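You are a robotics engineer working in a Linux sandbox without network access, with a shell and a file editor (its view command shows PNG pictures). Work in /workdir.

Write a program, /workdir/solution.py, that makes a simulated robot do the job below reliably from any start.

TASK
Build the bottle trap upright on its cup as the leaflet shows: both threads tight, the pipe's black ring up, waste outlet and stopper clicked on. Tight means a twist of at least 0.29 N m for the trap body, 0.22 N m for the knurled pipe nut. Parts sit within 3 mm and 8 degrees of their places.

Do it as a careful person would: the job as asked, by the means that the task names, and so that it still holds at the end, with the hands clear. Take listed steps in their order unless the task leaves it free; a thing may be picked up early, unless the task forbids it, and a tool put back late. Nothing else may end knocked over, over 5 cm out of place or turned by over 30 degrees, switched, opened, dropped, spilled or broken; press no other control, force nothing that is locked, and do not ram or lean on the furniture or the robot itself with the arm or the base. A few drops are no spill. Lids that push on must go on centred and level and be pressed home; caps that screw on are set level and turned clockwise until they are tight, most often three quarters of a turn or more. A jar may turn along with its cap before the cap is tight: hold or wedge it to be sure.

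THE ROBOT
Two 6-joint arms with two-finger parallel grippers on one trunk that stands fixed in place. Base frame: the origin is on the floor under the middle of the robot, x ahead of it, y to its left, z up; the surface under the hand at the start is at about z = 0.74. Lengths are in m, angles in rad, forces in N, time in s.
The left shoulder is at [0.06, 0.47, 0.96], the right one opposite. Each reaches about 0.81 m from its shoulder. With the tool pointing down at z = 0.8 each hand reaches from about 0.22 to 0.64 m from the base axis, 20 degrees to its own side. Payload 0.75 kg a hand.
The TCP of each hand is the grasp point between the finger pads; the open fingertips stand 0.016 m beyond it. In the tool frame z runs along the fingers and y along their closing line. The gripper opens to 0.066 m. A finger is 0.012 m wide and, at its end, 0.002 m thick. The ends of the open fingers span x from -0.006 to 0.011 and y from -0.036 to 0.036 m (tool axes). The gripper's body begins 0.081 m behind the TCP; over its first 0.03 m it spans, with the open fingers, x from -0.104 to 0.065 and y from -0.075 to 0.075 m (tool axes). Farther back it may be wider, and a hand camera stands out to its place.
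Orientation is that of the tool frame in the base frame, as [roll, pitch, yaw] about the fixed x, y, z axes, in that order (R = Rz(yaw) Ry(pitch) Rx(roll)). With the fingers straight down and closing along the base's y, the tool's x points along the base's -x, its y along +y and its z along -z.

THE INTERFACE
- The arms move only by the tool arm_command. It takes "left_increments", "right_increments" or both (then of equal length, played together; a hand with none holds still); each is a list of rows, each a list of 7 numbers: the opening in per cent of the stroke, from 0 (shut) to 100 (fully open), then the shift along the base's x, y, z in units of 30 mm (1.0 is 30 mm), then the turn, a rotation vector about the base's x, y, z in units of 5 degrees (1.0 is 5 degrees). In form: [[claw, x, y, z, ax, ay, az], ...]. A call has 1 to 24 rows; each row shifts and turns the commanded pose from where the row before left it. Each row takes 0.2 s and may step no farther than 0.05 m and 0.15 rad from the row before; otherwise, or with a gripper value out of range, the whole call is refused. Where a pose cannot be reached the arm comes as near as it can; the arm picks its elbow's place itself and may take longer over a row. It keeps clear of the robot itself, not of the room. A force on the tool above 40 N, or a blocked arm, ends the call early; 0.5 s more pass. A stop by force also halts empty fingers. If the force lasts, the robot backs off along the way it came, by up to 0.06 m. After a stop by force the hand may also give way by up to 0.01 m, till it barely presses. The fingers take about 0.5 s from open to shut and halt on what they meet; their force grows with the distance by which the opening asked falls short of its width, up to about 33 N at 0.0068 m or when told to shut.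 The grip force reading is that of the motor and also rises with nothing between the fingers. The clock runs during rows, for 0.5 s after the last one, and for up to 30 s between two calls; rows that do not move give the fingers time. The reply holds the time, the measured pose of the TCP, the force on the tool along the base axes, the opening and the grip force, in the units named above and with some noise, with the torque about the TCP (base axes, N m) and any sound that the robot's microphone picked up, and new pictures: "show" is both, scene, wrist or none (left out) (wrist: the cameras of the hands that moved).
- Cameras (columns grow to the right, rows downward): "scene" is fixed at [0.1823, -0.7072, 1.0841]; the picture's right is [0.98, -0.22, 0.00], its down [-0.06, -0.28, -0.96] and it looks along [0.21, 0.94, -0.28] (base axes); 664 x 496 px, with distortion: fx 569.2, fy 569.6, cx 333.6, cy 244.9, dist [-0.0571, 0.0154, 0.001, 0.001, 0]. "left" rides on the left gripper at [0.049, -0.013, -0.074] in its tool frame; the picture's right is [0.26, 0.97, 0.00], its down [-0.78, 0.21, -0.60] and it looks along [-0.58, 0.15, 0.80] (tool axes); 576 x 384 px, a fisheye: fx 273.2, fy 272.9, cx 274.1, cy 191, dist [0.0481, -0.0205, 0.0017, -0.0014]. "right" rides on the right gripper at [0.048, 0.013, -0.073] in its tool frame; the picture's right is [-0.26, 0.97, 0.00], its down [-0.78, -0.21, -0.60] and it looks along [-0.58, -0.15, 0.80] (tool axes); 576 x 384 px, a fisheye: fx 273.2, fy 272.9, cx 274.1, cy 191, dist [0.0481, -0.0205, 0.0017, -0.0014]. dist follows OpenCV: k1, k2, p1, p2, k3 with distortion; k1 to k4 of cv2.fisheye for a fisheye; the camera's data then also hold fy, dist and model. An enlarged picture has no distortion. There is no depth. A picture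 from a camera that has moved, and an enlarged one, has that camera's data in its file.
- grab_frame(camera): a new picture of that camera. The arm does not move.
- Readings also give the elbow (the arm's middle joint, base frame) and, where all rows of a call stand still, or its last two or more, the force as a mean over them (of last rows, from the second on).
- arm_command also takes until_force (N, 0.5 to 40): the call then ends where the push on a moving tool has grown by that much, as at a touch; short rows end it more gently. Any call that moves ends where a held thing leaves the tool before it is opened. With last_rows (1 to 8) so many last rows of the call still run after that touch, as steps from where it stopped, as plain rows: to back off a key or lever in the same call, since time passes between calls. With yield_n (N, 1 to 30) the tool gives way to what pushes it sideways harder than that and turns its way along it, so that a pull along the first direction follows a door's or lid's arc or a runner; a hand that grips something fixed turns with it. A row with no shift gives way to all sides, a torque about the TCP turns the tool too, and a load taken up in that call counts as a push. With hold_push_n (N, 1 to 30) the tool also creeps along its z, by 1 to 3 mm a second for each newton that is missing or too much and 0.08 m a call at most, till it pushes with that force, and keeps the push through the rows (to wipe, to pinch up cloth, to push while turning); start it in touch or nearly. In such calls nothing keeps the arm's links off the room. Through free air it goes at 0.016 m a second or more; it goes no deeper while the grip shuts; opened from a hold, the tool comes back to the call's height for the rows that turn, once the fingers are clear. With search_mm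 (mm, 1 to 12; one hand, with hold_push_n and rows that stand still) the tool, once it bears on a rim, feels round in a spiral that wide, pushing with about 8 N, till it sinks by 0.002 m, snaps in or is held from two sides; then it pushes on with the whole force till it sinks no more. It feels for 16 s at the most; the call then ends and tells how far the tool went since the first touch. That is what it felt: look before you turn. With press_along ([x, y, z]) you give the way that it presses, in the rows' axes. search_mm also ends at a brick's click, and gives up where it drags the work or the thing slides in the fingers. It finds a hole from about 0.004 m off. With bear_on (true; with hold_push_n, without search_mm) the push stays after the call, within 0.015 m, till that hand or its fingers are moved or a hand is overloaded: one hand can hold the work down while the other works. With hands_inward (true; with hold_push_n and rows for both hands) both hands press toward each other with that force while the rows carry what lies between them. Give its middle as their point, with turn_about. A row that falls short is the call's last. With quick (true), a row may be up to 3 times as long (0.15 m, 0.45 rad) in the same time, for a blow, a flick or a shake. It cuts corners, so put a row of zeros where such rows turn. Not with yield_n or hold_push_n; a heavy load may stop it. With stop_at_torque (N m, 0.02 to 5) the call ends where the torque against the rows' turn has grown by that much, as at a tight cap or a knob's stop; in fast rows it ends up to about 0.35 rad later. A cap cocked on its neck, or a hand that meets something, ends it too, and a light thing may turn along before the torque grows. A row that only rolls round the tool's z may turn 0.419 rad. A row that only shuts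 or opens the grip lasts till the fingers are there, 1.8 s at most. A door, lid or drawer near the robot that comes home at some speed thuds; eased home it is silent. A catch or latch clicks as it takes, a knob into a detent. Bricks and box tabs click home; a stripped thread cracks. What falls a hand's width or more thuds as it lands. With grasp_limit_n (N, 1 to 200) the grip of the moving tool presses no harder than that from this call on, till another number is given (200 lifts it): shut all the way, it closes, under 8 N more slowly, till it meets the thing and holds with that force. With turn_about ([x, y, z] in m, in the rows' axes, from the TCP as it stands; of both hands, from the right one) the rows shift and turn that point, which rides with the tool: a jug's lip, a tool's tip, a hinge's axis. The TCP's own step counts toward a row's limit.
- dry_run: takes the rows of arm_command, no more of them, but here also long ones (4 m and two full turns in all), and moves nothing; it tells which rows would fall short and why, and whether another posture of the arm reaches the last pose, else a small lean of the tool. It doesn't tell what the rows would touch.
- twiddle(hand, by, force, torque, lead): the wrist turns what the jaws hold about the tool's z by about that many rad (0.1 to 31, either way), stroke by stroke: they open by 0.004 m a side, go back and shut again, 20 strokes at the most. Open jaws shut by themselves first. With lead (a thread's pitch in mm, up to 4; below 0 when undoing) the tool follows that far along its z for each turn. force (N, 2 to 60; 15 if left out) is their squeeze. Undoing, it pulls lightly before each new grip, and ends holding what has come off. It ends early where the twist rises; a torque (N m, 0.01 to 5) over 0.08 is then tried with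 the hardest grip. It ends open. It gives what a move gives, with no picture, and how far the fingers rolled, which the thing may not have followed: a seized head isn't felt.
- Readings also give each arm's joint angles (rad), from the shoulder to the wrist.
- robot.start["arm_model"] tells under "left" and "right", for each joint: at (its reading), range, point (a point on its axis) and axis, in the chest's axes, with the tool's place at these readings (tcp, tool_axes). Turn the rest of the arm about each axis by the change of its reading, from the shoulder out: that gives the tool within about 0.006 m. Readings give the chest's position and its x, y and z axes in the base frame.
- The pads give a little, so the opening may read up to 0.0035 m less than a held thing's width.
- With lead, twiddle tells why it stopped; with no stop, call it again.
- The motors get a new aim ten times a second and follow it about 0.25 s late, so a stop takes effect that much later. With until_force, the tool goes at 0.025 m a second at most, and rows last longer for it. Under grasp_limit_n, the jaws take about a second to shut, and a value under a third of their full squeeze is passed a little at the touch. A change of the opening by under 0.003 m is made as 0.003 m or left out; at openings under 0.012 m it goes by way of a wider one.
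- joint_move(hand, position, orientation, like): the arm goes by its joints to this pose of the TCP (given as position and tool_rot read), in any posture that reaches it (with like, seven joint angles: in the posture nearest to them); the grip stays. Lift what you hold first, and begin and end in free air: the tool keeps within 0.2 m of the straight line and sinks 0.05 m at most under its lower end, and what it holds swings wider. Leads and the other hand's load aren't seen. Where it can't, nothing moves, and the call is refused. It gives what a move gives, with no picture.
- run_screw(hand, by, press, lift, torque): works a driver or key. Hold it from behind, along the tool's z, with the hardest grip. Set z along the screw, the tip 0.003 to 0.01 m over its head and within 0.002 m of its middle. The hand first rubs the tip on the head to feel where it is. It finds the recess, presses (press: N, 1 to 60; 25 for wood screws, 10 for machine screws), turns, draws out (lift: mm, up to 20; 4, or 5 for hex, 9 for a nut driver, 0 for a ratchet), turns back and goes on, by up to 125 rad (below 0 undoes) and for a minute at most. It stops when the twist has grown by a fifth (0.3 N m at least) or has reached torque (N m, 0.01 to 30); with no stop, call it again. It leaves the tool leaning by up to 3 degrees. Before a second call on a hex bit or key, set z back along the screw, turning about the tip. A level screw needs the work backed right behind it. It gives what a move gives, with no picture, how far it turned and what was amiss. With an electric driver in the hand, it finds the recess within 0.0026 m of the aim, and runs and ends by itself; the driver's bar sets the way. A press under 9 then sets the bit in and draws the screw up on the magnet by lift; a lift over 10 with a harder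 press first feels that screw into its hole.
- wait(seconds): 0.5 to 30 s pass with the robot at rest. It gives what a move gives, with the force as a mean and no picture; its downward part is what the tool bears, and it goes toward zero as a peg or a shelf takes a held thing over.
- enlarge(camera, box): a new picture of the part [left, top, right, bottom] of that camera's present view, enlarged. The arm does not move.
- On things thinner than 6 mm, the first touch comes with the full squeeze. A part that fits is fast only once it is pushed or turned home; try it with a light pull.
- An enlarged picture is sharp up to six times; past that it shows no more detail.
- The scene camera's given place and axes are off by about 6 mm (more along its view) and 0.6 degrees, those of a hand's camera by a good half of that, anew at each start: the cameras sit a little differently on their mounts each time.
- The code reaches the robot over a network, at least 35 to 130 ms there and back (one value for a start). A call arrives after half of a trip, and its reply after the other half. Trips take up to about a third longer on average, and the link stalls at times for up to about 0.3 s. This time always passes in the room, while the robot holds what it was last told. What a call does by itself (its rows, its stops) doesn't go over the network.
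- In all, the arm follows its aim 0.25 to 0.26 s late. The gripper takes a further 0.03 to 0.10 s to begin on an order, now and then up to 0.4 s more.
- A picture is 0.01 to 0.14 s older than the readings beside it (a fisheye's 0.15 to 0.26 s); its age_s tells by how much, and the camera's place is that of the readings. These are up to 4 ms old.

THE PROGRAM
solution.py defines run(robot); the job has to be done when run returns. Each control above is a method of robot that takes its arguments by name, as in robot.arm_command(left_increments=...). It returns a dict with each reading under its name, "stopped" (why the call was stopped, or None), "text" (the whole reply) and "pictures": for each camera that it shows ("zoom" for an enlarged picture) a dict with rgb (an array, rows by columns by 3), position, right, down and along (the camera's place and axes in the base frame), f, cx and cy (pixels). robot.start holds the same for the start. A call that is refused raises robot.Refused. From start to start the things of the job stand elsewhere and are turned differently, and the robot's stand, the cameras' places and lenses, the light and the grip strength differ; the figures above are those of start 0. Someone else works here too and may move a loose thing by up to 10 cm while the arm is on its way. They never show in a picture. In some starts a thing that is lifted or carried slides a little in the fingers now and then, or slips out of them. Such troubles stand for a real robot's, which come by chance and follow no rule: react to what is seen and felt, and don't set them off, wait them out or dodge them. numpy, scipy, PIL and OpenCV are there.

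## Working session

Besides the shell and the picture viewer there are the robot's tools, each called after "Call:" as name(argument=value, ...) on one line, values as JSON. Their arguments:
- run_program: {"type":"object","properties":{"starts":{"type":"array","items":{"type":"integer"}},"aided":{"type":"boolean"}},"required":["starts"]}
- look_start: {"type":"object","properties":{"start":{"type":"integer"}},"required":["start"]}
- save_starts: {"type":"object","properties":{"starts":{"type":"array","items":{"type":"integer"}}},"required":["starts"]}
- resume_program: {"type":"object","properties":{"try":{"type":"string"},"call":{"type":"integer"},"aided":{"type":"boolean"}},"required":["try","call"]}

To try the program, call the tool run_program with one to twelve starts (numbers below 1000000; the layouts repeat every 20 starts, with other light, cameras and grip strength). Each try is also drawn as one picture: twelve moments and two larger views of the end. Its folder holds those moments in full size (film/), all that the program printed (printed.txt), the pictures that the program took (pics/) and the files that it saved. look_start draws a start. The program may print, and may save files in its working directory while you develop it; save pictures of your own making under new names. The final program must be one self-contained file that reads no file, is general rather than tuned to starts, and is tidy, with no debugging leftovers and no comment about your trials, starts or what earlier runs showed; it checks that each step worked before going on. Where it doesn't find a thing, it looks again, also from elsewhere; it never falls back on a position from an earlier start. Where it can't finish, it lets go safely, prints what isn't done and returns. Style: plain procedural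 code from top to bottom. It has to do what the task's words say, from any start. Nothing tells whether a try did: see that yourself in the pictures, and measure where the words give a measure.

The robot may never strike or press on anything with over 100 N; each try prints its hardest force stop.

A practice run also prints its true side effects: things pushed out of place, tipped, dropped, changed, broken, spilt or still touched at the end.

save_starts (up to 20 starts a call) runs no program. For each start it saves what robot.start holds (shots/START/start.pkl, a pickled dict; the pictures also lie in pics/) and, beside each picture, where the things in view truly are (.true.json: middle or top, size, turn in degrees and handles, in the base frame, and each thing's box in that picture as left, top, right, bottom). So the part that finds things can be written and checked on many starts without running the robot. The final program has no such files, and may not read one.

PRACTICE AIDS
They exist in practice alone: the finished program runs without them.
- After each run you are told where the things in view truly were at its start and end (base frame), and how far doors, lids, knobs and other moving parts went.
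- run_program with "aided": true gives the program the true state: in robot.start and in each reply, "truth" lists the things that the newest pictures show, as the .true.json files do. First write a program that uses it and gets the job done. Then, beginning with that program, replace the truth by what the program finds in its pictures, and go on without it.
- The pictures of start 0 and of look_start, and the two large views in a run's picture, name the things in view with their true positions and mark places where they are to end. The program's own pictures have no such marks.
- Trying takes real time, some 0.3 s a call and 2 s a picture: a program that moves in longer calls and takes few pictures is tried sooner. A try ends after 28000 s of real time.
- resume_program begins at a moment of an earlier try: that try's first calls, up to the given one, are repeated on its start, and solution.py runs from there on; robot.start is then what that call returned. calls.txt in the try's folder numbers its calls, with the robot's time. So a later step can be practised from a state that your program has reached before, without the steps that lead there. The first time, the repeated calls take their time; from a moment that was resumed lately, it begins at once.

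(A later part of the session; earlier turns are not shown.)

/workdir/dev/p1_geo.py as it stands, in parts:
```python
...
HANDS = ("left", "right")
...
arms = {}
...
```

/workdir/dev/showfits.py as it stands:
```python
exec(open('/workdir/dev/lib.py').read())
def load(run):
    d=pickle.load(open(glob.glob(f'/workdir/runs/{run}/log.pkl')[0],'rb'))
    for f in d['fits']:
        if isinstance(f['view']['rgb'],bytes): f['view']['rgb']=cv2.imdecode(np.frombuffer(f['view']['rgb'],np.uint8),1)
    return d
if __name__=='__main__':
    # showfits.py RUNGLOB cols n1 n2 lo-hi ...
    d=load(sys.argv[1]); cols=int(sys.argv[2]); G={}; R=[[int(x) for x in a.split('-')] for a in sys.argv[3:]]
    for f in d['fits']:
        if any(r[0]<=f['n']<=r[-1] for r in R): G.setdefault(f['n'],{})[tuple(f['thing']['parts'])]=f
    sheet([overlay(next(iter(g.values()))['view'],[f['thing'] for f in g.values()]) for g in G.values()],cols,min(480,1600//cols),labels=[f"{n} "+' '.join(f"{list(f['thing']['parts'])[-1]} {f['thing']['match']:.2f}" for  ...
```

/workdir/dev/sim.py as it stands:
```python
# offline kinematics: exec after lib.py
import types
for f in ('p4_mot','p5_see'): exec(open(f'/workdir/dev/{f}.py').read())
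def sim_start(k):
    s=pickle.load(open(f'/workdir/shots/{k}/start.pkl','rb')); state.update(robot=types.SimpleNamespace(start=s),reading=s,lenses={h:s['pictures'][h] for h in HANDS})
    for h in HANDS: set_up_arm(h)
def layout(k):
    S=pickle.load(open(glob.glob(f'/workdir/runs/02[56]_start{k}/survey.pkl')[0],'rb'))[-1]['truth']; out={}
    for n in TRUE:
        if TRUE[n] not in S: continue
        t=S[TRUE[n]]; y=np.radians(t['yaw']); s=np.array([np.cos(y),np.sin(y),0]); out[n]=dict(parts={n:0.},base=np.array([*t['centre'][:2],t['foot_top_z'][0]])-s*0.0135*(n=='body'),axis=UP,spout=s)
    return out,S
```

```bash
cd /workdir; python3 dev/showfits.py 032_start16 4 73-74 81-82; cp view/a.png view/b.png; python3 dev/showfits.py 032_start11 4 100-143; sed -n 1,400p runs/032_start11/trace.txt | awk '$1>=98 && $1<=146' | cut -c1-210
```

```text
  98     fit cup+seal base [340.5 156.4 740.5] moved [-3.7 -0.2  0.9] axis [ 0.1 -0.1] m 0.76 [cup [343. 161. 740.] yaw -85.0 tilt 0 @98]
  98   < seated True
  98 < add True
  98 CHECKPOINT add_body 98
  98 > add(body) t=131.2 real=282
  98   > find_trap(right, 0.0600) t=131.2 real=282
  98     > watch(right, 0.0600) t=131.2 real=282
  99     fit cup+seal base [344.3 156.5 739.7] moved [ 3.8  0.2 -0.8] axis [-0.1 -0. ] m 0.80 [cup [343. 161. 740.] yaw -85.0 tilt 0 @99]
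  99   > take(body) t=131.2 real=284
  99     > approach(body, {}, [   -0.     0. -1000.]) t=131.2 real=284
 100       left -> [469.9 480.  935.6] rows 18 err [-1.2 -2.2 -1.1] q [-3. 14. 96.  3. 71. -3.] F [-4.4, 0.1, -1.3]
 101       fit body base [472.3 482.3 744.8] moved [ 1.2  0.1 -0.4] axis [-0.2 -0.2] m 0.62 sp -99/-97.0 [body [469.6 482.4 745. ] yaw -97.0 tilt 0 @101]
 102       left -> [470.8 482.9 864.8] rows 5 err [-1.3  0.7 -1.6] q [ -3.  20. 102.   3.  60.  -3.] F [0.5, -0.1, 2.1]
 103       fit body base [469.6 492.5 761.1] moved [-2.5 10.3 16.3] axis [-0.9 -0.3] m 0.16 [body [481.4 431.4 745. ] yaw -96.0 tilt 0 @103]
 103       > find_again(left, body, {}, [472.1 482.1 744.8]) t=141.7 real=297
 104         left -> [ 309.8  478.4 1021.9] rows 13 err [-0.1  1.   1.9] q [ -3. -32. 129.   3.  66.  -2.] F [3.3, 0.0, 0.5]
 105         > search(left, {}, body, {}, [472.1 482.1]) t=145.6 real=301
 106           fit body base [482.4 431.7 745.1] moved [1.3 0.6 0.1] axis [ 0.3 -0. ] m 0.75 sp -96/-96.0 [body [481.4 431.4 745. ] yaw -96.0 tilt 0 @106]
 106         < search True
 106     < approach False
 106     > approach(body, {}, [   -0.     0. -1000.]) t=145.6 real=306
 107       left -> [483.  432.1 934.7] rows 11 err [ 0.3  0.3 -1.9] q [ 4. 16. 92.  3. 72. -3.] F [-5.4, 0.8, -1.1]
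 108       fit body base [484.3 431.6 745.6] moved [ 1.6 -0.1  0.5] axis [-0.6 -0.5] m 0.55 sp -97/-96.0 [body [481.4 431.4 745. ] yaw -96.0 tilt 0 @108]
 108       > find_again(left, body, {}, [482.7 431.7 745.1]) t=150.8 real=313
 109         left -> [ 312.2  446.3 1020.3] rows 11 err [-1.2 -0.7  0.3] q [  4. -32. 129.   3.  65.  -1.] F [2.9, -0.1, 0.7]
 110         > search(left, {}, body, {}, [482.7 431.7]) t=155.7 real=317
 111           fit body base [483.1 431.3 745.2] moved [-0.7  0.5  0.2] axis [ 0.2 -0. ] m 0.69 sp -97/-96.0 [body [481.4 431.4 745. ] yaw -96.0 tilt 0 @111]
 111         < search True
 111     < approach False
 111     > approach(body, {}, [   -0.     0. -1000.]) t=155.7 real=321
 112       left -> [483.2 433.2 935.3] rows 11 err [-0.   1.9 -1.4] q [ 3. 16. 92.  3. 73. -3.] F [-4.7, 0.4, -0.8]
 113       fit body base [483.8 431.1 745. ] moved [ 0.5 -0.2 -0.2] axis [-0.1  0.1] m 0.70 sp -97/-96.0 [body [481.4 431.4 745. ] yaw -96.0 tilt 0 @113]
 115       left -> [484.6 431.3 865.9] rows 5 err [ 0.8  0.2 -0.6] q [ 4. 22. 98.  3. 61. -3.] F [0.1, -0.7, 2.0]
 116       fit body base [484.3 430.8 744.5] moved [ 0.6 -0.3 -0.5] axis [-0.3  0.2] m 0.72 sp -97/-96.0 [body [481.4 431.4 745. ] yaw -96.0 tilt 0 @116]
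 117       left -> [484.4 431.1 826.6] rows 7 err [0.4 0.1 0.6] q [  4.  26. 100.   3.  55.  -3.] F [0.9, 1.7, 2.2]
 117     < approach True
 118     grip 0.0 left tcp=[484.4 430.6 826.7] lag=[-0. 12. 10. -1. -2.  1.] F=[-3.1, -0.7, 0.3] M=[-0.01, -0.14, -0.03] gap=0.0386 grip=32.7
 119     fit body base [484.4 430.2 744.1] moved [ 0.3 -0.7 -0.4] axis [-0.2  0.4] m 0.69 sp -98/-96.0 [body [481.4 431.4 745. ] yaw -96.0 tilt 0 @119]
 120     left -> [484.3 431.1 848.8] rows 4 err [-0.  -0.5 -3.3] q [ 4. 24. 99.  3. 59. -2.] F [0.0, -0.3, -4.0]
 121     fit body base [483.3 430.9 766.3] moved [-0.1 -0.   0. ] axis [0.5 0.2] m 0.68 sp -98/-96.0 [body [481.4 431.4 767. ] yaw -96.0 tilt 1 @121]
 121   > set_on(body) t=171.8 real=343
 122     left -> [389.  246.1 852.8] rows 12 err [-0.1  0.3  0.5] q [ 33.  19. 106.   2.  56.  -2.] F [-3.1, 2.0, 0.0]
 123     left -> [342.3 157.2 901.8] rows 13 err [-1.2  0.6 -0.4] q [47. 18. 97.  2. 67. -2.] F [-2.8, 3.4, -0.9]
 123     > gauge({body}, {cup+seal}, {}, 0.0120, 0.0200) t=178.9 real=352
 124       fit body base [342.1 158.1 819.7] moved [0.2 0.4 0.4] axis [-0.  -0.5] m 0.65 sp 154/-139.0 [body [341.2 158.9 819. ] yaw -139.0 tilt 1 @124]
 124       fit cup+seal base [341.6 158.1 750.6] moved [-1.8  1.1 10.9] axis [ 0.3 -0.1] m 0.53 [cup [343. 161. 740.] yaw -85.0 tilt 0 @124]
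 125       fit body base [340.8 153.5 819.6] moved [-2.3 -3.9  9.3] axis [-0.1 -0.8] m 0.68 sp -139/-139.0 [body [341.2 158.9 819. ] yaw -139.0 tilt 1 @125]
 125       fit cup+seal base [343.3 157.2 739.5] moved [-0.1  0.2 -0.2] axis [-0.  -0.1] m 0.77 [cup [343. 161. 740.] yaw -85.0 tilt 0 @125]
 125     < gauge ([-1.   0.5 78.6], {body})
 126     left -> [343.6 156.3 888. ] rows 4 err [ 0.4 -1.  -0.2] q [47. 19. 98.  3. 64. -2.] F [0.3, -0.9, 0.6]
 127     left -> [343.4 156.7 888. ] rows 2 err [ 0.2 -0.7 -0.2] q [47. 19. 98.  3. 64. -2.] F [2.5, -2.7, -2.1]
 127     > gauge({body}, {cup+seal}, {}, 0.0050, 0.0200) t=183.2 real=361
 128       fit body base [343.4 157.  805.8] moved [-0.   0.  -0.1] axis [-0.1 -0.1] m 0.65 sp 157/-139.0 [body [342.2 157.9 805. ] yaw -139.0 tilt 0 @128]
 128       fit cup+seal base [341.2 158.4 742.4] moved [-1.8  0.8  1.3] axis [ 0.1 -0.1] m 0.57 [cup [343. 161. 740.] yaw -85.0 tilt 0 @128]
 129       fit body base [345.3 157.6 803.8] moved [0.1 1.7 0.4] axis [-0.4 -0.6] m 0.56 [body [342.2 157.9 805. ] yaw -139.0 tilt 0 @129]
 129       fit cup+seal base [343.3 157.3 739.7] moved [0.1 0.3 0.3] axis [-0.2 -0.4] m 0.79 [cup [343. 161. 740.] yaw -85.0 tilt 0 @129]
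 129     < gauge ([ 1.6 -0.9 64.5], {body})
 130     left -> [342.2 157.8 887.6] rows 2 err [ 0.2  0.2 -0.8] q [47. 19. 98.  3. 64. -2.] F [4.3, -3.8, -1.7]
 130     > gauge({body}, {cup+seal}, {}, 0.0050, 0.0200) t=185.6 real=367
 131       fit body base [342.1 158.3 805.4] moved [-0.1  0.   0. ] axis [ 0.  -0.1] m 0.65 sp 157/-139.0 [body [341.2 158.9 805. ] yaw -139.0 tilt 0 @131]
 131       fit cup+seal base [343.  158.  733.3] moved [ 1.2  0.1 -8. ] axis [ 0.2 -0.1] m 0.45 [cup [343. 161. 740.] yaw -85.0 tilt 0 @131]
 132       fit body base [344.  158.5 803.6] moved [ 0.6  1.3 -0.3] axis [-0.4 -0.7] m 0.59 [body [341.2 158.9 805. ] yaw -139.0 tilt 0 @132]
 132       fit cup+seal base [343.3 157.2 739.8] moved [0.1 0.4 0.1] axis [-0.2 -0.4] m 0.78 [cup [343. 161. 740.] yaw -85.0 tilt 0 @132]
 132     < gauge ([ 0.7  1.2 64. ], {body})
 133     left -> [341.  157.3 878.9] rows 7 err [-0.6  0.5 -0.2] q [47. 20. 99.  3. 62. -2.] F [-0.1, 0.1, 1.6]
 133     > gauge({body}, {cup+seal}, {}, 0.0050, 0.0200) t=189.1 real=375
 134       fit body base [340.9 158.  796.7] moved [ 0.4  0.4 -0. ] axis [-0.  -0.3] m 0.65 sp 159/-138.0 [body [340. 159. 796.] yaw -138.0 tilt 0 @134]
 134       fit cup+seal base [348.7 153.8 732.6] moved [ 7.3 -3.4 -8.9] axis [ 0. -0.] m 0.68 [cup [340. 160. 740.] yaw -85.0 tilt 0 @134]
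 135       fit body base [332.4 162.9 809.8] moved [-3.3  2.3  7.2] axis [-0.4 -1.7] m 0.28 [body [340. 159. 796.] yaw -138.0 tilt 0 @135]
 135       fit cup+seal base [341.4 157.5 739.6] moved [-1.6  0.7 -0.2] axis [-0.3 -0.8] m 0.48 [cup [340. 160. 740.] yaw -85.0 tilt 0 @135]
 135     < gauge ([-7.3  3.9 62.8], {body})
 136     left -> [348.8 153.6 888. ] rows 4 err [ 0.8  0.2 -0.7] q [46. 20. 96.  3. 65. -2.] F [-2.1, 3.2, -0.8]
 136     > gauge({body}, {cup+seal}, {}, 0.0050, 0.0200) t=191.7 real=383
 137       fit body base [348.9 154.3 805.8] moved [0.4 0.4 0. ] axis [-0.2 -0.3] m 0.64 sp 157/-138.0 [body [348. 155. 805.] yaw -138.0 tilt 0 @137]
 137       fit cup+seal base [360.7 145.4 701.8] moved [ 12.9  -8.3 -39.6] axis [ 0.3 -0.1] m 0.41 [cup [348. 156. 749.] yaw -84.0 tilt 0 @137]
 138       fit body base [347.9 150.5 805.7] moved [ 4.3 -6.5  1.5] axis [-0.2 -0.5] m 0.71 sp -139/-138.0 [body [348. 155. 805.] yaw -138.0 tilt 0 @138]
 138       fit cup+seal base [352.1 160.1 741.7] moved [9.1 3.3 1.8] axis [ 1.  -0.7] m 0.39 [cup [349. 156. 749.] yaw -84.0 tilt 0 @138]
 138     < gauge (None, {body})
 138     EXC RuntimeError('the body is not seen over the trap') 
 138   EXC RuntimeError('the body is not seen over the trap') 
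 138 > recover(left) t=191.7 real=387
 139   left -> [349.4 153.8 907.2] rows 5 err [ 0.7  0.1 -0.8] q [46. 19. 95.  3. 68. -2.] F [1.5, -1.2, -4.5]
 139 > recover(right) t=194.7 real=390
 140   grip 0.066 right tcp=[264.7  -4.8 849.3] lag=[ 0. 16.  9.  3.  7. -8.] F=[-0.8, -0.6, -0.6] M=[0.12, -0.05, 0.04] gap=0.0661 grip=0.1
 141   right -> [253.4 -28.3 891.7] rows 5 err [-0.8  0.4 -0.2] q [ 67.  14. 111.   0.  21.  -0.] F [1.5, 4.5, -1.8]
 141 CHECKPOINT add_body 141
 141 > add(body) t=198.1 real=396
 141   > find_trap(right, 0.0600) t=198.1 real=396
 141     > watch(right, 0.0600) t=198.1 real=396
 143       right -> [269.1  -6.4 849.7] rows 4 err [-0.2  0.6 -0. ] q [ 66.  23. 107.   0.  16.  -1.] F [-1.8, -5.2, 1.3]
 144     fit cup+seal base [360.2 166.3 742.6] moved [16.8  9.3  2.9] axis [0.  0.4] m 0.27 [cup [350. 156. 770.] yaw -84.0 tilt 0 @144]
 144     > find_again(right, cup, {}, [343.4 156.9 739.7]) t=200.5 real=402
 145       right -> [ 273.2    1.6 1019.4] rows 10 err [-0.1 -0.4 -0.6] q [66. 18. 75.  0. 65. -1.] F [-2.4, -5.3, -2.2]
 146       > search(right, {}, cup, {}, [343.4 156.9]) t=203.9 real=409
 146       < search False
```

View /workdir/view/b.png

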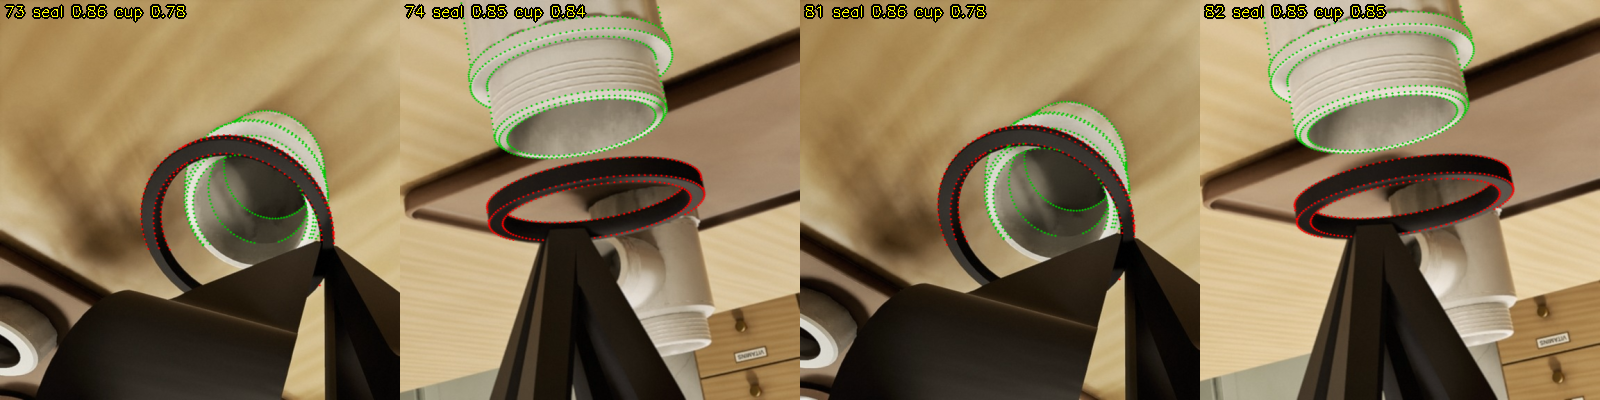

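View /workdir/view/a.png

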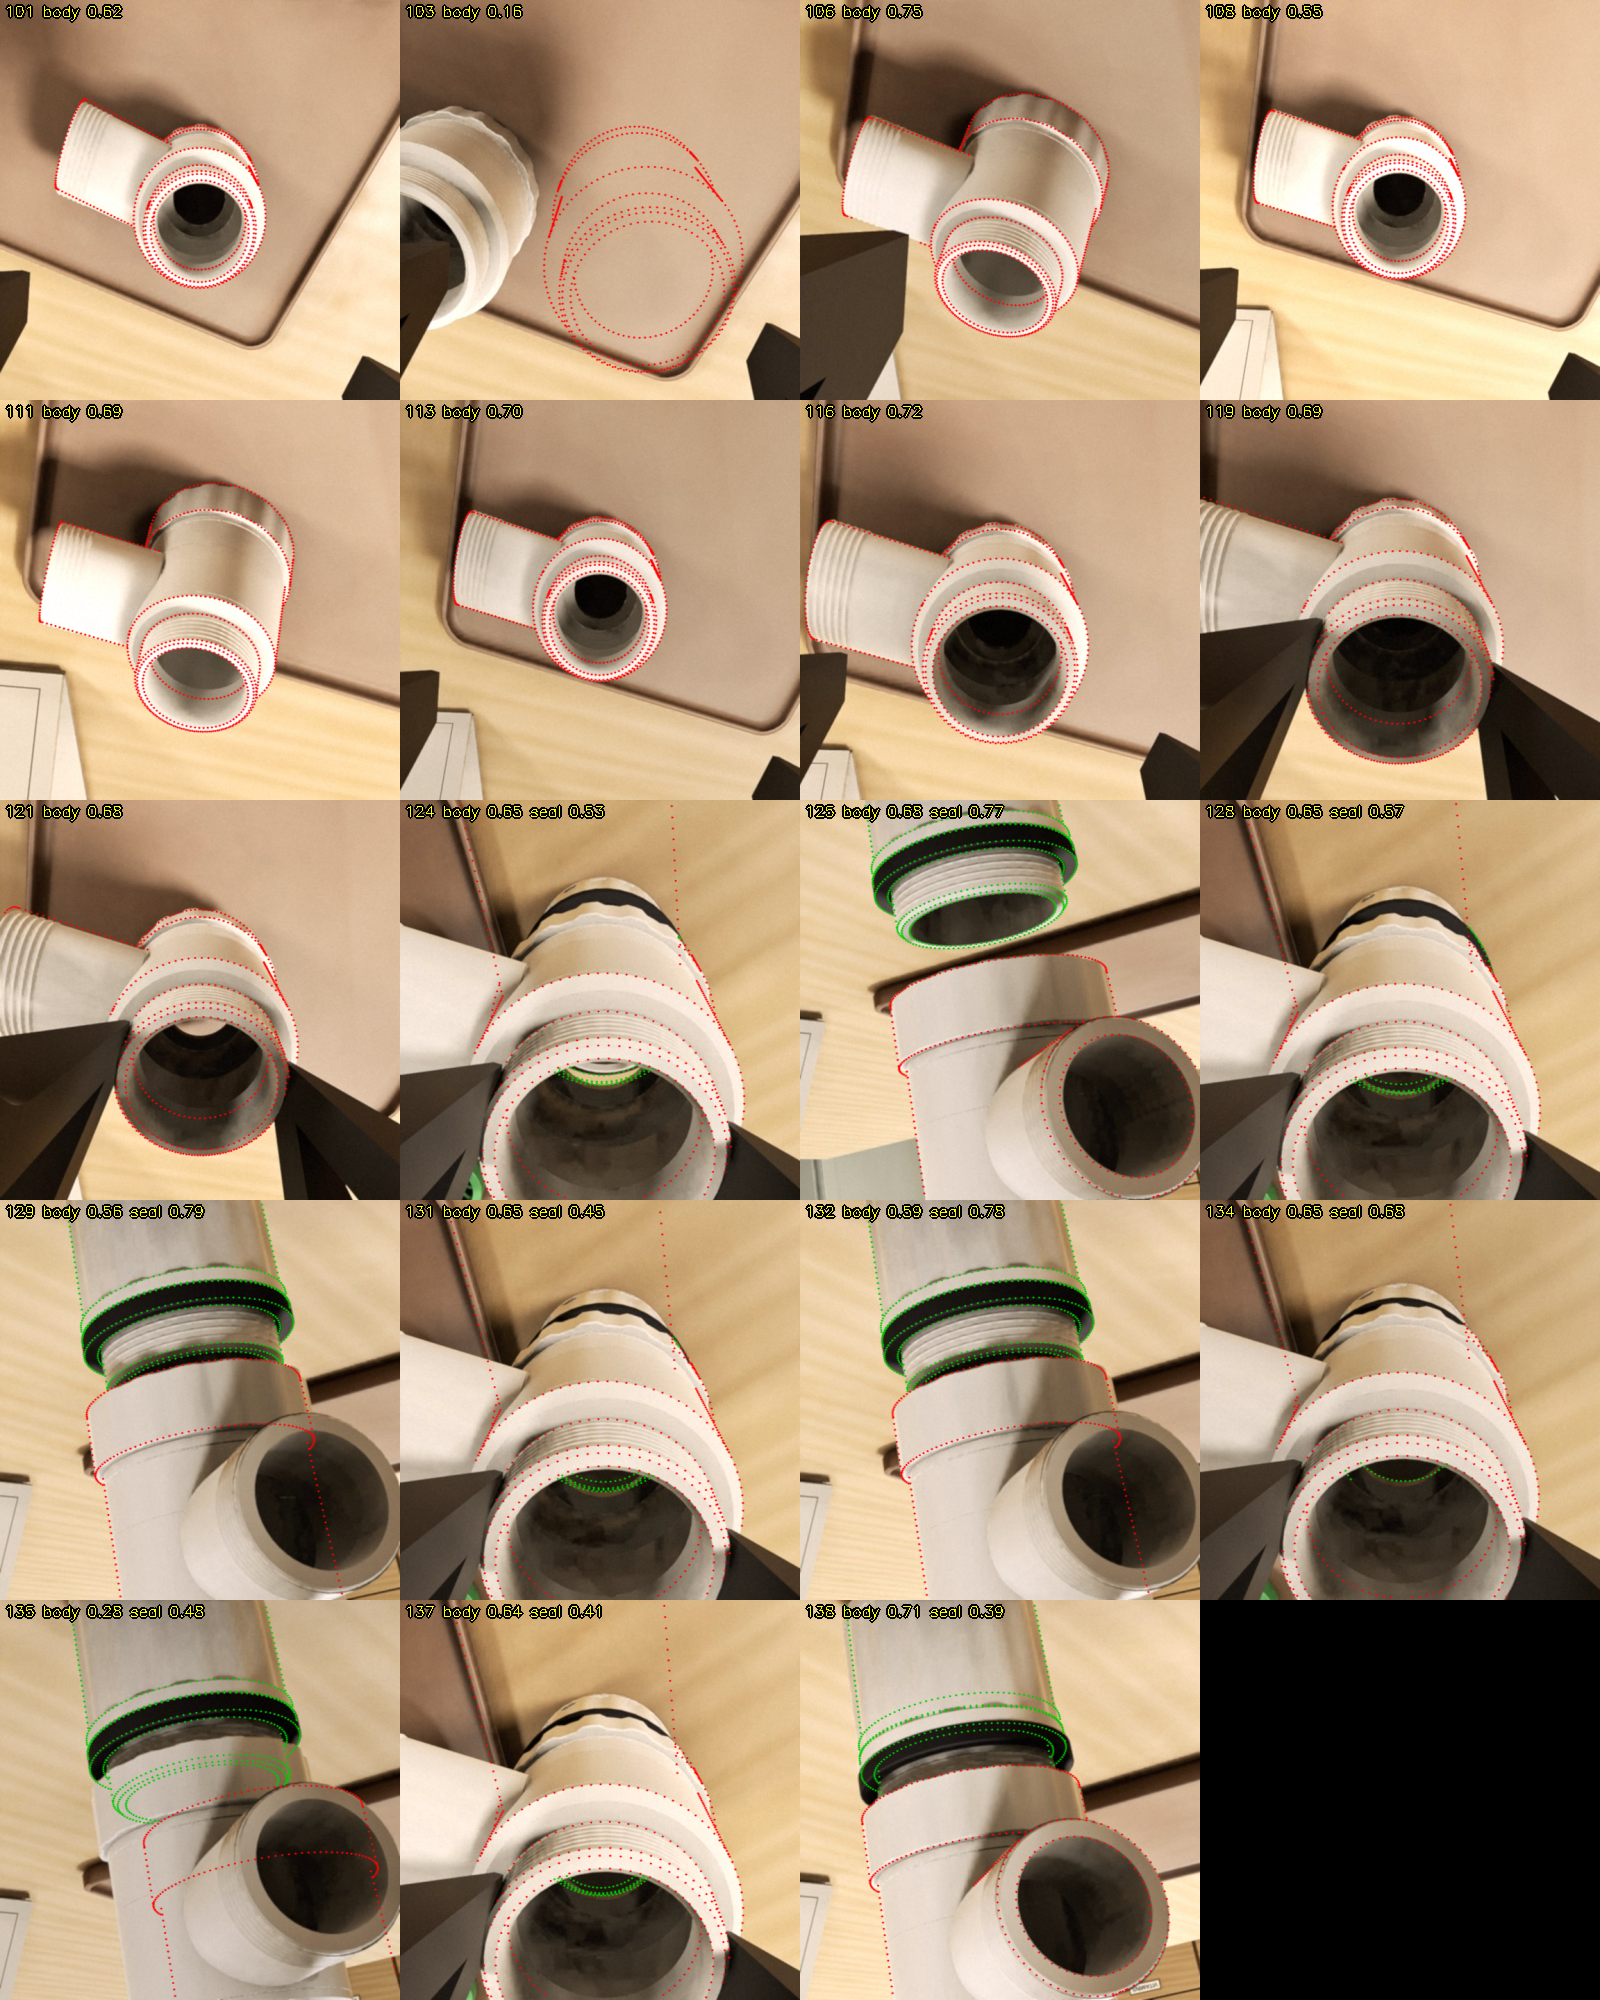

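```bash
cd /workdir; awk '$1>=25 && $1<=46' runs/032_start8/trace.txt | cut -c1-200; echo; awk '$1>=428 && $1<=452' runs/032_start6/trace.txt | cut -c1-220; cat dev/x10.py
```

```text
  25     fit nut base [334.3 -18.6 746.4] moved [-0.7  0.4  1.4] axis [-0.3 -0.2] m 0.82 [nut [342. -25. 745.] yaw -77.0 tilt 0 @25]
  25   < search True
  25   > search(right, {}, outlet, {}, [ 310. -100.]) t=25.7 real=92
  26     fit outlet base [474.7 -73.3 745.9] moved [-0.3  1.7  0.9] axis [-0. -0.] m 0.81 [outlet [483. -81. 745.] yaw -77.0 tilt 0 @26]
  26   < search True
  26   > search(right, {}, pipe, {}, [ 310. -100.]) t=25.7 real=101
  27     fit pipe base [283.1 -97.3 751.7] moved [-5.9 -6.3  6.7] axis [-0.6 -1.3] m 0.34 [pipe [508.  12. 745.] yaw -77.0 tilt 0 @27]
  28     fit pipe base [500.9  21.  745.1] moved [3.9 4.  0.1] axis [-0.2 -0.1] m 0.78 [pipe [508.  12. 745.] yaw -77.0 tilt 0 @28]
  28   < search True
  28   > search(right, {}, stopper, {}, [ 310. -100.]) t=25.7 real=111
  29     fit stopper base [382.  -95.3 746.3] moved [13.  11.7  1.3] axis [ 0.2 -0.3] m 0.86 [stopper [ 390. -102.  745.] yaw -77.0 tilt 0 @29]
  29   < search True
  30   right -> [ 238.9  -95.5 1016.6] rows 9 err [ 1.4 -1.7 -3.4] q [ 64.  -1. 101.  -2.  60.  -1.] F [-1.6, -3.0, -1.3]
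  32   fit sieve base [414.8   0.2 744.6] moved [-1.8 -0.1  0.6] axis [0. 0.] m 0.83 [sieve [425.  -7. 745.] yaw -77.0 tilt 0 @32]
  33   fit nut base [331.2 -18.7 744.8] moved [-0.2 -0.5 -0.5] axis [-0.1  0.1] m 0.77 [nut [342. -25. 745.] yaw -77.0 tilt 0 @33]
  34   fit outlet base [472.8 -71.8 743.5] moved [ 0.2 -0.4 -2. ] axis [ 0.1 -0. ] m 0.85 [outlet [483. -81. 745.] yaw -77.0 tilt 0 @34]
  35   fit stopper base [380.  -95.  744.9] moved [-0.7 -0.7 -1.5] axis [ 0.  -0.1] m 0.81 [stopper [ 390. -102.  745.] yaw -77.0 tilt 0 @35]
  36   left -> [ 326.1  448.2 1020.4] rows 12 err [-0.3  0.3  0.4] q [  4. -30. 127.   4.  64.  -4.] F [-1.6, 0.4, -0.5]
  38   TEXT ['right hand out of reach, approached as far as the arm can: row 21 (row 21: joint 2 at its end (1 is at the shoulder); short by 0.017 m and 0.122 rad)']
  39   EXC RuntimeError('the right arm cannot reach its goal') 
  39 > recover(left) t=49.2 real=143
  40   grip 0.066 left tcp=[ 327.   448.1 1021.4] lag=[-4.  6.  8.  2.  1. -1.] F=[1.5, 0.6, 0.7] M=[-0.04, 0.01, 0.01] gap=0.066 grip=0.1
  41   left -> [ 309.6  450.  1068.3] rows 5 err [-0.7  0.3 -0.2] q [  4. -34. 121.   4.  74.  -4.] F [0.4, -0.4, -2.1]
  41 > recover(right) t=52.6 real=146
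  42   grip 0.066 right tcp=[267.7 -37.  805.8] lag=[  1.  13.  54.  -0. -32.  -0.] F=[3.0, 5.3, -2.1] M=[-0.02, -0.02, 0.03] gap=0.066 grip=0.1
  43   TEXT ['right hand out of reach, approached as far as the arm can: row 1 (row 1: joint 2 at its end (1 is at the shoulder); short by 0.006 m and 0.017 rad)']
  44   EXC RuntimeError('the right arm cannot reach its goal') 
  44 > recover(left) t=56.0 real=148
  45   grip 0.066 left tcp=[ 310.   449.8 1069.5] lag=[-3.  4.  9.  1.  1. -0.] F=[-1.4, 0.3, -1.0] M=[-0.02, 0.01, -0.03] gap=0.066 grip=0.1
  46   left -> [ 293.2  450.9 1116.9] rows 5 err [-0.1 -0.3  0.3] q [  4. -35. 112.   4.  84.  -3.] F [0.5, 0.5, -2.4]
  46 > recover(right) t=59.4 real=151

 428     fit cup+nut base [325.2  87.3 739.8] moved [-0.5  0.5 -0.2] axis [ 0.2 -0. ] m 0.78 sp 80/81.0 [cup [334.  85. 740.] yaw 98.0 tilt 0 @428]
 428   > take(outlet) t=803.2 real=1385
 428     > best_tilt(outlet) t=803.2 real=1385
 428     < best_tilt 0.7854
 428     > approach(outlet, {}, [-707.1    0.  -707.1]) t=803.2 real=1385
 429       right -> [ 339.2 -254.3  869. ] rows 15 err [-0.  -0.4  1.1] q [ 37.  -2. 149.  -2. -14.   1.] F [3.0, 2.6, -4.7]
 430       fit outlet base [ 403.5 -204.1  745.4] moved [0.2 0.3 1.3] axis [ 0. -0.] m 0.91 [outlet [ 410. -208.  745.] yaw -85.0 tilt 0 @430]
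 431       right -> [ 379.7 -224.3  821.1] rows 5 err [ 1.2 -1.   1.4] q [ 37.  15. 140.  -1. -22.  -0.] F [-1.2, -2.2, 2.6]
 432       fit outlet base [ 403.7 -203.9  745.1] moved [ 0.2  0.2 -0.3] axis [-0. -0.] m 0.90 [outlet [ 410. -208.  745.] yaw -85.0 tilt 0 @432]
 433       right -> [ 401.5 -206.8  788.6] rows 8 err [ 0.4 -0.9 -2.5] q [ 37.  24. 134.  -0. -25.  -0.] F [-1.4, -1.1, 2.4]
 434       right -> [ 400.5 -204.8  789.9] rows 2 err [-0.5  1.1 -1.3] q [ 38.  24. 134.  -0. -25.  -1.] F [0.9, 0.2, -4.6]
 435       right -> [ 400.5 -207.   790.7] rows 2 err [-0.5 -1.1 -0.5] q [ 37.  24. 134.   1. -24.  -1.] F [2.0, 1.1, -3.8]
 436       right -> [ 401.6 -206.6  790.3] rows 2 err [ 0.6 -0.7 -0.8] q [ 38.  24. 134.   1. -25.  -1.] F [-0.2, -1.0, 2.3]
 436     < approach True
 437     grip 0.0 right tcp=[ 402.  -206.3  790.8] lag=[ -2.  15.   6. -10.   0.   7.] F=[0.5, 0.9, -0.4] M=[-0.05, 0.12, -0.08] gap=0.055 grip=27.9
 438     fit outlet base [ 404.1 -204.1  746. ] moved [ 0.4 -0.2  0.9] axis [ 0.2 -0.5] m 0.89 [outlet [ 411. -208.  745.] yaw -85.0 tilt 1 @438]
 439     right -> [ 402.4 -206.5  814.5] rows 4 err [ 0.6 -0.5 -0.4] q [ 37.  19. 134.   1. -20.  -2.] F [3.6, 1.8, -4.3]
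 440     fit outlet base [ 404.5 -204.4  769.7] moved [-0. -0. -0.] axis [ 0.2 -0.4] m 0.88 [outlet [ 411. -208.  769.] yaw -85.0 tilt 0 @440]
 440   > set_on(outlet) t=821.6 real=1403
 441     STOP stopped in row 6 (right hand): the held thing left the tool; the commanded pose is now the measured one
 441     TEXT ['stopped in row 6 (right hand): the held thing left the tool; the commanded pose is now the measured one']
 441     EXC RuntimeError('the right arm was stopped: stopped in row 6 (right hand): the held thing left the tool; the commanded pose is now the measured one') 
 441   EXC RuntimeError('the right arm was stopped: stopped in row 6 (right hand): the held thing left the tool; the commanded pose is now the measured one') 
 441 > recover(left) t=824.1 real=1405
 442   grip 0.066 left tcp=[250.8 194.9 934.7] lag=[ 1. 12.  5.  0.  5. -2.] F=[-0.6, 0.3, 1.0] M=[0.06, -0.02, 0.0] gap=0.0655 grip=0.1
 443   left -> [236.5 216.  974.6] rows 5 err [ 0.8 -0.3 -2.6] q [ 54. -25. 137.   5.  35.   0.] F [0.8, -0.6, -3.5]
 443 > recover(right) t=827.6 real=1408
 444   grip 0.066 right tcp=[ 404.2 -206.3  912.3] lag=[ -1.  15.   6. -12.  -7.  15.] F=[1.8, 1.2, -2.1] M=[-0.03, 0.04, -0.05] gap=0.0659 grip=0.1
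 445   right -> [ 376.9 -225.6  953.7] rows 5 err [1.4 2.4 6.6] q [ 37.  -9. 135.   2.   6.  -3.] F [4.2, 3.0, -1.1]
 445   > find_again(right, outlet, {}, [ 406.6 -203.9  867.5]) t=831.0 real=1410
 447     right -> [ 269.6 -309.4 1018.4] rows 9 err [-2.2 -2.  -1.6] q [ 37. -30. 128.  -1.  62.   0.] F [1.0, 0.2, -3.2]
 448     > search(right, {}, outlet, {}, [ 406.6 -203.9]) t=834.5 real=1413
 449       fit outlet base [ 481.9 -123.4  740.9] moved [ 2.2  3.5 -4.1] axis [1.2 3.8] m 0.30 [outlet [ 480. -133.  745.] yaw 2.0 tilt 171 @449]
 449     < search False
 450     right -> [ 237.2 -254.4 1019.6] rows 5 err [-1.1  0.4 -0.4] q [ 50. -27. 126.  -0.  61.  -1.] F [-0.5, -3.1, -1.3]
 451     > search(right, {}, outlet, {}, [ 346.6 -123.9]) t=837.8 real=1418
 452       fit outlet base [ 480.8 -125.   742.7] moved [ 1.1  1.9 -2.3] axis [1.4 2.6] m 0.30 [outlet [ 480. -133.  745.] yaw 2.0 tilt 171 @452]
exec(open('/workdir/dev/lib.py').read()); exec(open('/workdir/dev/sim.py').read()); exec(open('/workdir/dev/p6_job.py').read())
for k in range(20):
    sim_start(k); L,S=layout(k); things.clear(); things.update(L)
    state['trays']=[(np.r_[S[n]['centre'][:2],TRAY_RIM],np.array([heading(np.radians(S[n]['yaw'])+np.pi/2),heading(np.radians(S[n]['yaw']))])) for n in('brown trap tray','brown waste tray')]
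    s=f"{k:2d} cup {L['cup']['base'][:2]*1e3}"
    for gone in ((),('pipe','nut')):
        site=choose_site(gone); things['cup']={**L['cup'],'base':site}
        q=solve('right',np.r_[1.1,0.9,1.2,0,-0.1,0],HOLD_POINT,upright(HOLD_TILT),site+UP*HOLD_HEIGHT)
        c={n:clearance(holder_points(site),[t]) for n,t in things.items() if n not in('cup',)+gone}; n=min(c,key=c.get) if c else None
        s+=f" | {(site[:2]*1e3).round()} dr {reach('right',site)*1e3:.0f} dl {reach('left',site)*1e3:.0f} q2 {np.degrees(q[1]):.0f}"+(f" {n} {c[n]*1e3:.0f}" if c else '')
    print(s)
    things.update(L); things['cup']={**L['cup'],'base':choose_site(())}; way=in_holders_way(things['cup']['base'],0.003)
    if way: print('     way',way,[free_spot(n,'right')*1e3 for n in way])
    print('     tilts',end=' ')
    for n in ('pipe','nut','outlet','sieve','stopper'):
        things['cup']={'parts':{'cup':0,'body':0.05,**({} if n=='pipe' else {'pipe':0.069}),**({'outlet':0.155} if n in('sieve','stopper') else {})},'base':site,'axis':UP}; attempts.clear(); print(n,round(np.degrees(best_tilt(n))),end=' '); things.pop(n)
    print()
```

```bash
cd /workdir; cat > /tmp/t1.py <<'E'
exec(open('/workdir/dev/showfits.py').read().split("if __name__")[0]); exec(open('/workdir/dev/sim.py').read())
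d=load('032_start8'); sim_start(8)
for h in HANDS: arms[h].update(offset=d['arms'][h]['offset'],shift=d['arms'][h]['shift'])
print({n:(t['base']*1e3) for n,t in d['things'].items()})
for l in d['log'][34:40]:
    r=l['r']; print(l['n'],l['name'],len(l['kw'].get('right_increments',[])),r.get('right_position'),np.degrees(r.get('right_joint angles',0)).round(),np.degrees(l['cmd']['right']).round())
R=np.array(d['log'][36]['kw']['right_increments']+d['log'][37]['kw']['right_increments']); print(np.cumsum(R[:,1:4],0)[::3]*30)
print(np.degrees(arms['right']['range']))
print([ (f['n'],f['thing']['base']*1e3,f['thing']['match']) for f in d['fits'] if 'cup' in f['thing']['parts']][:4])
E
python3 /tmp/t1.py; awk '$1<=24' runs/032_start8/trace.txt | grep -n "cup" | cut -c1-200
```

```text
{'body': array([478.16, 427.88, 744.39]), 'washer': array([369.63, 449.34, 751.99]), 'seal': array([315.03, 372.43, 752.01]), 'cup': array([495.88, 433.98, 745.37]), 'sieve': array([413.73,   1.24, 745.04]), 'nut': array([331.29, -18.91, 745.1 ]), 'outlet': array([472.97, -72.15, 743.81]), 'pipe': array([498.15,  22.75, 745.  ]), 'stopper': array([380.04, -94.94, 744.88])}
35 enlarge 0 None 0.0 [ 65.  -1. 100.  -2.  60.  -1.]
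36 arm_command 0 [0.2464, -0.094, 1.0212] [ 65.  -1.   0. 101.  -2.  60.  -1.] [ 65.  -1. 100.  -2.  60.  -1.]
37 grab_frame 0 None 0.0 [ 65.  -1. 100.  -2.  60.  -1.]
38 arm_command 24 [0.2769, -0.0328, 0.8248] [ 65.  71.   0.  21.  -3. 123.   0.] [ 65.  -1. 100.  -2.  60.  -1.]
39 joint_move 0 [0.2772, -0.0325, 0.8224] [ 65.  71.   0.  22.  -3. 122.   0.] [ 65.  82.  10.  -3. 153.  -0.]
40 arm_command 0 [0.2767, -0.0338, 0.8177] [ 65.  71.   0.  23.  -3. 122.   0.] [ 64.  71.  21.  -3. 123.   0.]
8:   6   > search(left, {}, cup, {}, [320. 360.]) t=5.6 real=8
9:   7     fit cup base [299.1 342.8 715. ] moved [ 10.1  -4.2 -25. ] axis [-4.7  4.2] m 0.59 [cup [449. 159. 740.] yaw -89.0 tilt 0 @7]
10:   8     fit cup base [483.2 396.5 729.8] moved [ 10.2   1.5 -10.2] axis [-2.4  0.3] m 0.46 [cup [449. 159. 740.] yaw -89.0 tilt 0 @8]
11:   9     fit cup base [345.2 418.  724.8] moved [  6.2   7.  -15.2] axis [-0.3  1.1] m 0.26 [cup [449. 159. 740.] yaw -89.0 tilt 0 @9]
25:  16   > search(left, {}, cup, {}, [300. 180.]) t=18.4 real=48
26:  17     fit cup base [513.2 418.9 751.9] moved [-11.8  -4.1  11.9] axis [-4.  -0.3] m 0.68 [cup [449. 159. 740.] yaw -89.0 tilt 0 @17]Traceback (most recent call last):
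  File "/tmp/t1.py", line 7, in <module>
    R=np.array(d['log'][36]['kw']['right_increments']+d['log'][37]['kw']['right_increments']); print(np.cumsum(R[:,1:4],0)[::3]*30)
               ~~~~~~~~~~~~~~~~~~^^^^^^^^^^^^^^^^^^^^
KeyError: 'right_increments'
```

```bash
cd /workdir; python3 dev/showfits.py 032_start8 4 7-9 17; awk '$1<=24' runs/032_start8/trace.txt | cut -c1-170 | sed -n 5,34p
```

```text
   4 CHECKPOINT survey_ 4
   4 > survey() t=2.3 real=5
   5   left -> [ 291.3  372.5 1020.8] rows 9 err [ 1.1 -0.1  0.8] q [ 23. -20. 118.  -0.  81.   0.] F [3.5, -1.3, 2.1]
   6   > search(left, {}, cup, {}, [320. 360.]) t=5.6 real=8
   7     fit cup base [299.1 342.8 715. ] moved [ 10.1  -4.2 -25. ] axis [-4.7  4.2] m 0.59 [cup [449. 159. 740.] yaw -89.0 tilt 0 @7]
   8     fit cup base [483.2 396.5 729.8] moved [ 10.2   1.5 -10.2] axis [-2.4  0.3] m 0.46 [cup [449. 159. 740.] yaw -89.0 tilt 0 @8]
   9     fit cup base [345.2 418.  724.8] moved [  6.2   7.  -15.2] axis [-0.3  1.1] m 0.26 [cup [449. 159. 740.] yaw -89.0 tilt 0 @9]
   9   < search False
   9   > search(left, {}, body, {}, [320. 360.]) t=5.6 real=18
  10     fit body base [286.7 348.7 749.2] moved [-0.3 -0.3  4.2] axis [-1.9  1.6] m 0.41 [body [475.2 416.4 745. ] yaw -95.0 tilt 0 @10]
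  11     fit body base [461.5 391.2 737. ] moved [ 4.5 -1.8 -8. ] axis [2.5 3.4] m 0.78 sp -96/-95.0 [body [475.2 416.4 745. ] yaw -95.0 tilt 0 @11]
  11   < search True
  11   > search(left, {}, washer, {}, [320. 360.]) t=5.6 real=30
  12     fit washer base [533. 423. 753.] moved [0. 0. 0.] axis [0. 0.] m 0.00 [washer [367. 441. 753.] yaw -95.0 tilt 0 @12]
  13     fit washer base [375.3 445.  754.2] moved [ 0.3 -0.   1.2] axis [-0.2  0.8] m 0.88 [washer [367. 441. 753.] yaw -95.0 tilt 0 @13]
  13   < search True
  13   > search(left, {}, seal, {}, [320. 360.]) t=5.6 real=38
  14     fit seal base [315.9 373.  754.3] moved [2.9 0.  1.3] axis [ 2.4 -0.3] m 0.82 [seal [311. 366. 753.] yaw -95.0 tilt 0 @14]
  14   < search True
  15   left -> [ 219.   278.  1020.9] rows 8 err [-0.3  0.6  0.9] q [ 50. -30. 126.   4.  70.  -0.] F [2.7, -1.9, 1.1]
  16   > search(left, {}, cup, {}, [300. 180.]) t=18.4 real=48
  17     fit cup base [513.2 418.9 751.9] moved [-11.8  -4.1  11.9] axis [-4.  -0.3] m 0.68 [cup [449. 159. 740.] yaw -89.0 tilt 0 @17]
  17   < search True
  18   fit body base [467.1 440.9 740.8] moved [-7.9  2.7 -3.6] axis [0.6 0.4] m 0.73 sp -91/-95.0 [body [475.2 416.4 745. ] yaw -95.0 tilt 0 @18]
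  19   fit washer base [369.3 449.8 751.6] moved [-0.3  0.5 -0.8] axis [-0.4 -0. ] m 0.88 [washer [367. 441. 753.] yaw -95.0 tilt 0 @19]
  20   fit seal base [314.7 372.6 751.8] moved [-0.4  0.3 -1.5] axis [0.2 0.1] m 0.86 [seal [311. 366. 753.] yaw -95.0 tilt 0 @20]
  21   right -> [ 213.4 -240.4 1022.4] rows 12 err [-1.4  0.4  2.4] q [ 56. -28. 126.   0.  62.   1.] F [2.2, 2.9, 1.3]
  22   > search(right, {}, sieve, {}, [ 310. -100.]) t=25.7 real=73
  23     fit sieve base [344.  -26.2 770.8] moved [-15.  -19.2  25.8] axis [-2.1  0.7] m 0.41 [sieve [425.  -7. 745.] yaw -77.0 tilt 0 @23]
  24     fit sieve base [432.5   2.5 756.3] moved [-8.5 -8.5 11.3] axis [-2.6  0.3] m 0.86 [sieve [425.  -7. 745.] yaw -77.0 tilt 0 @24]
```

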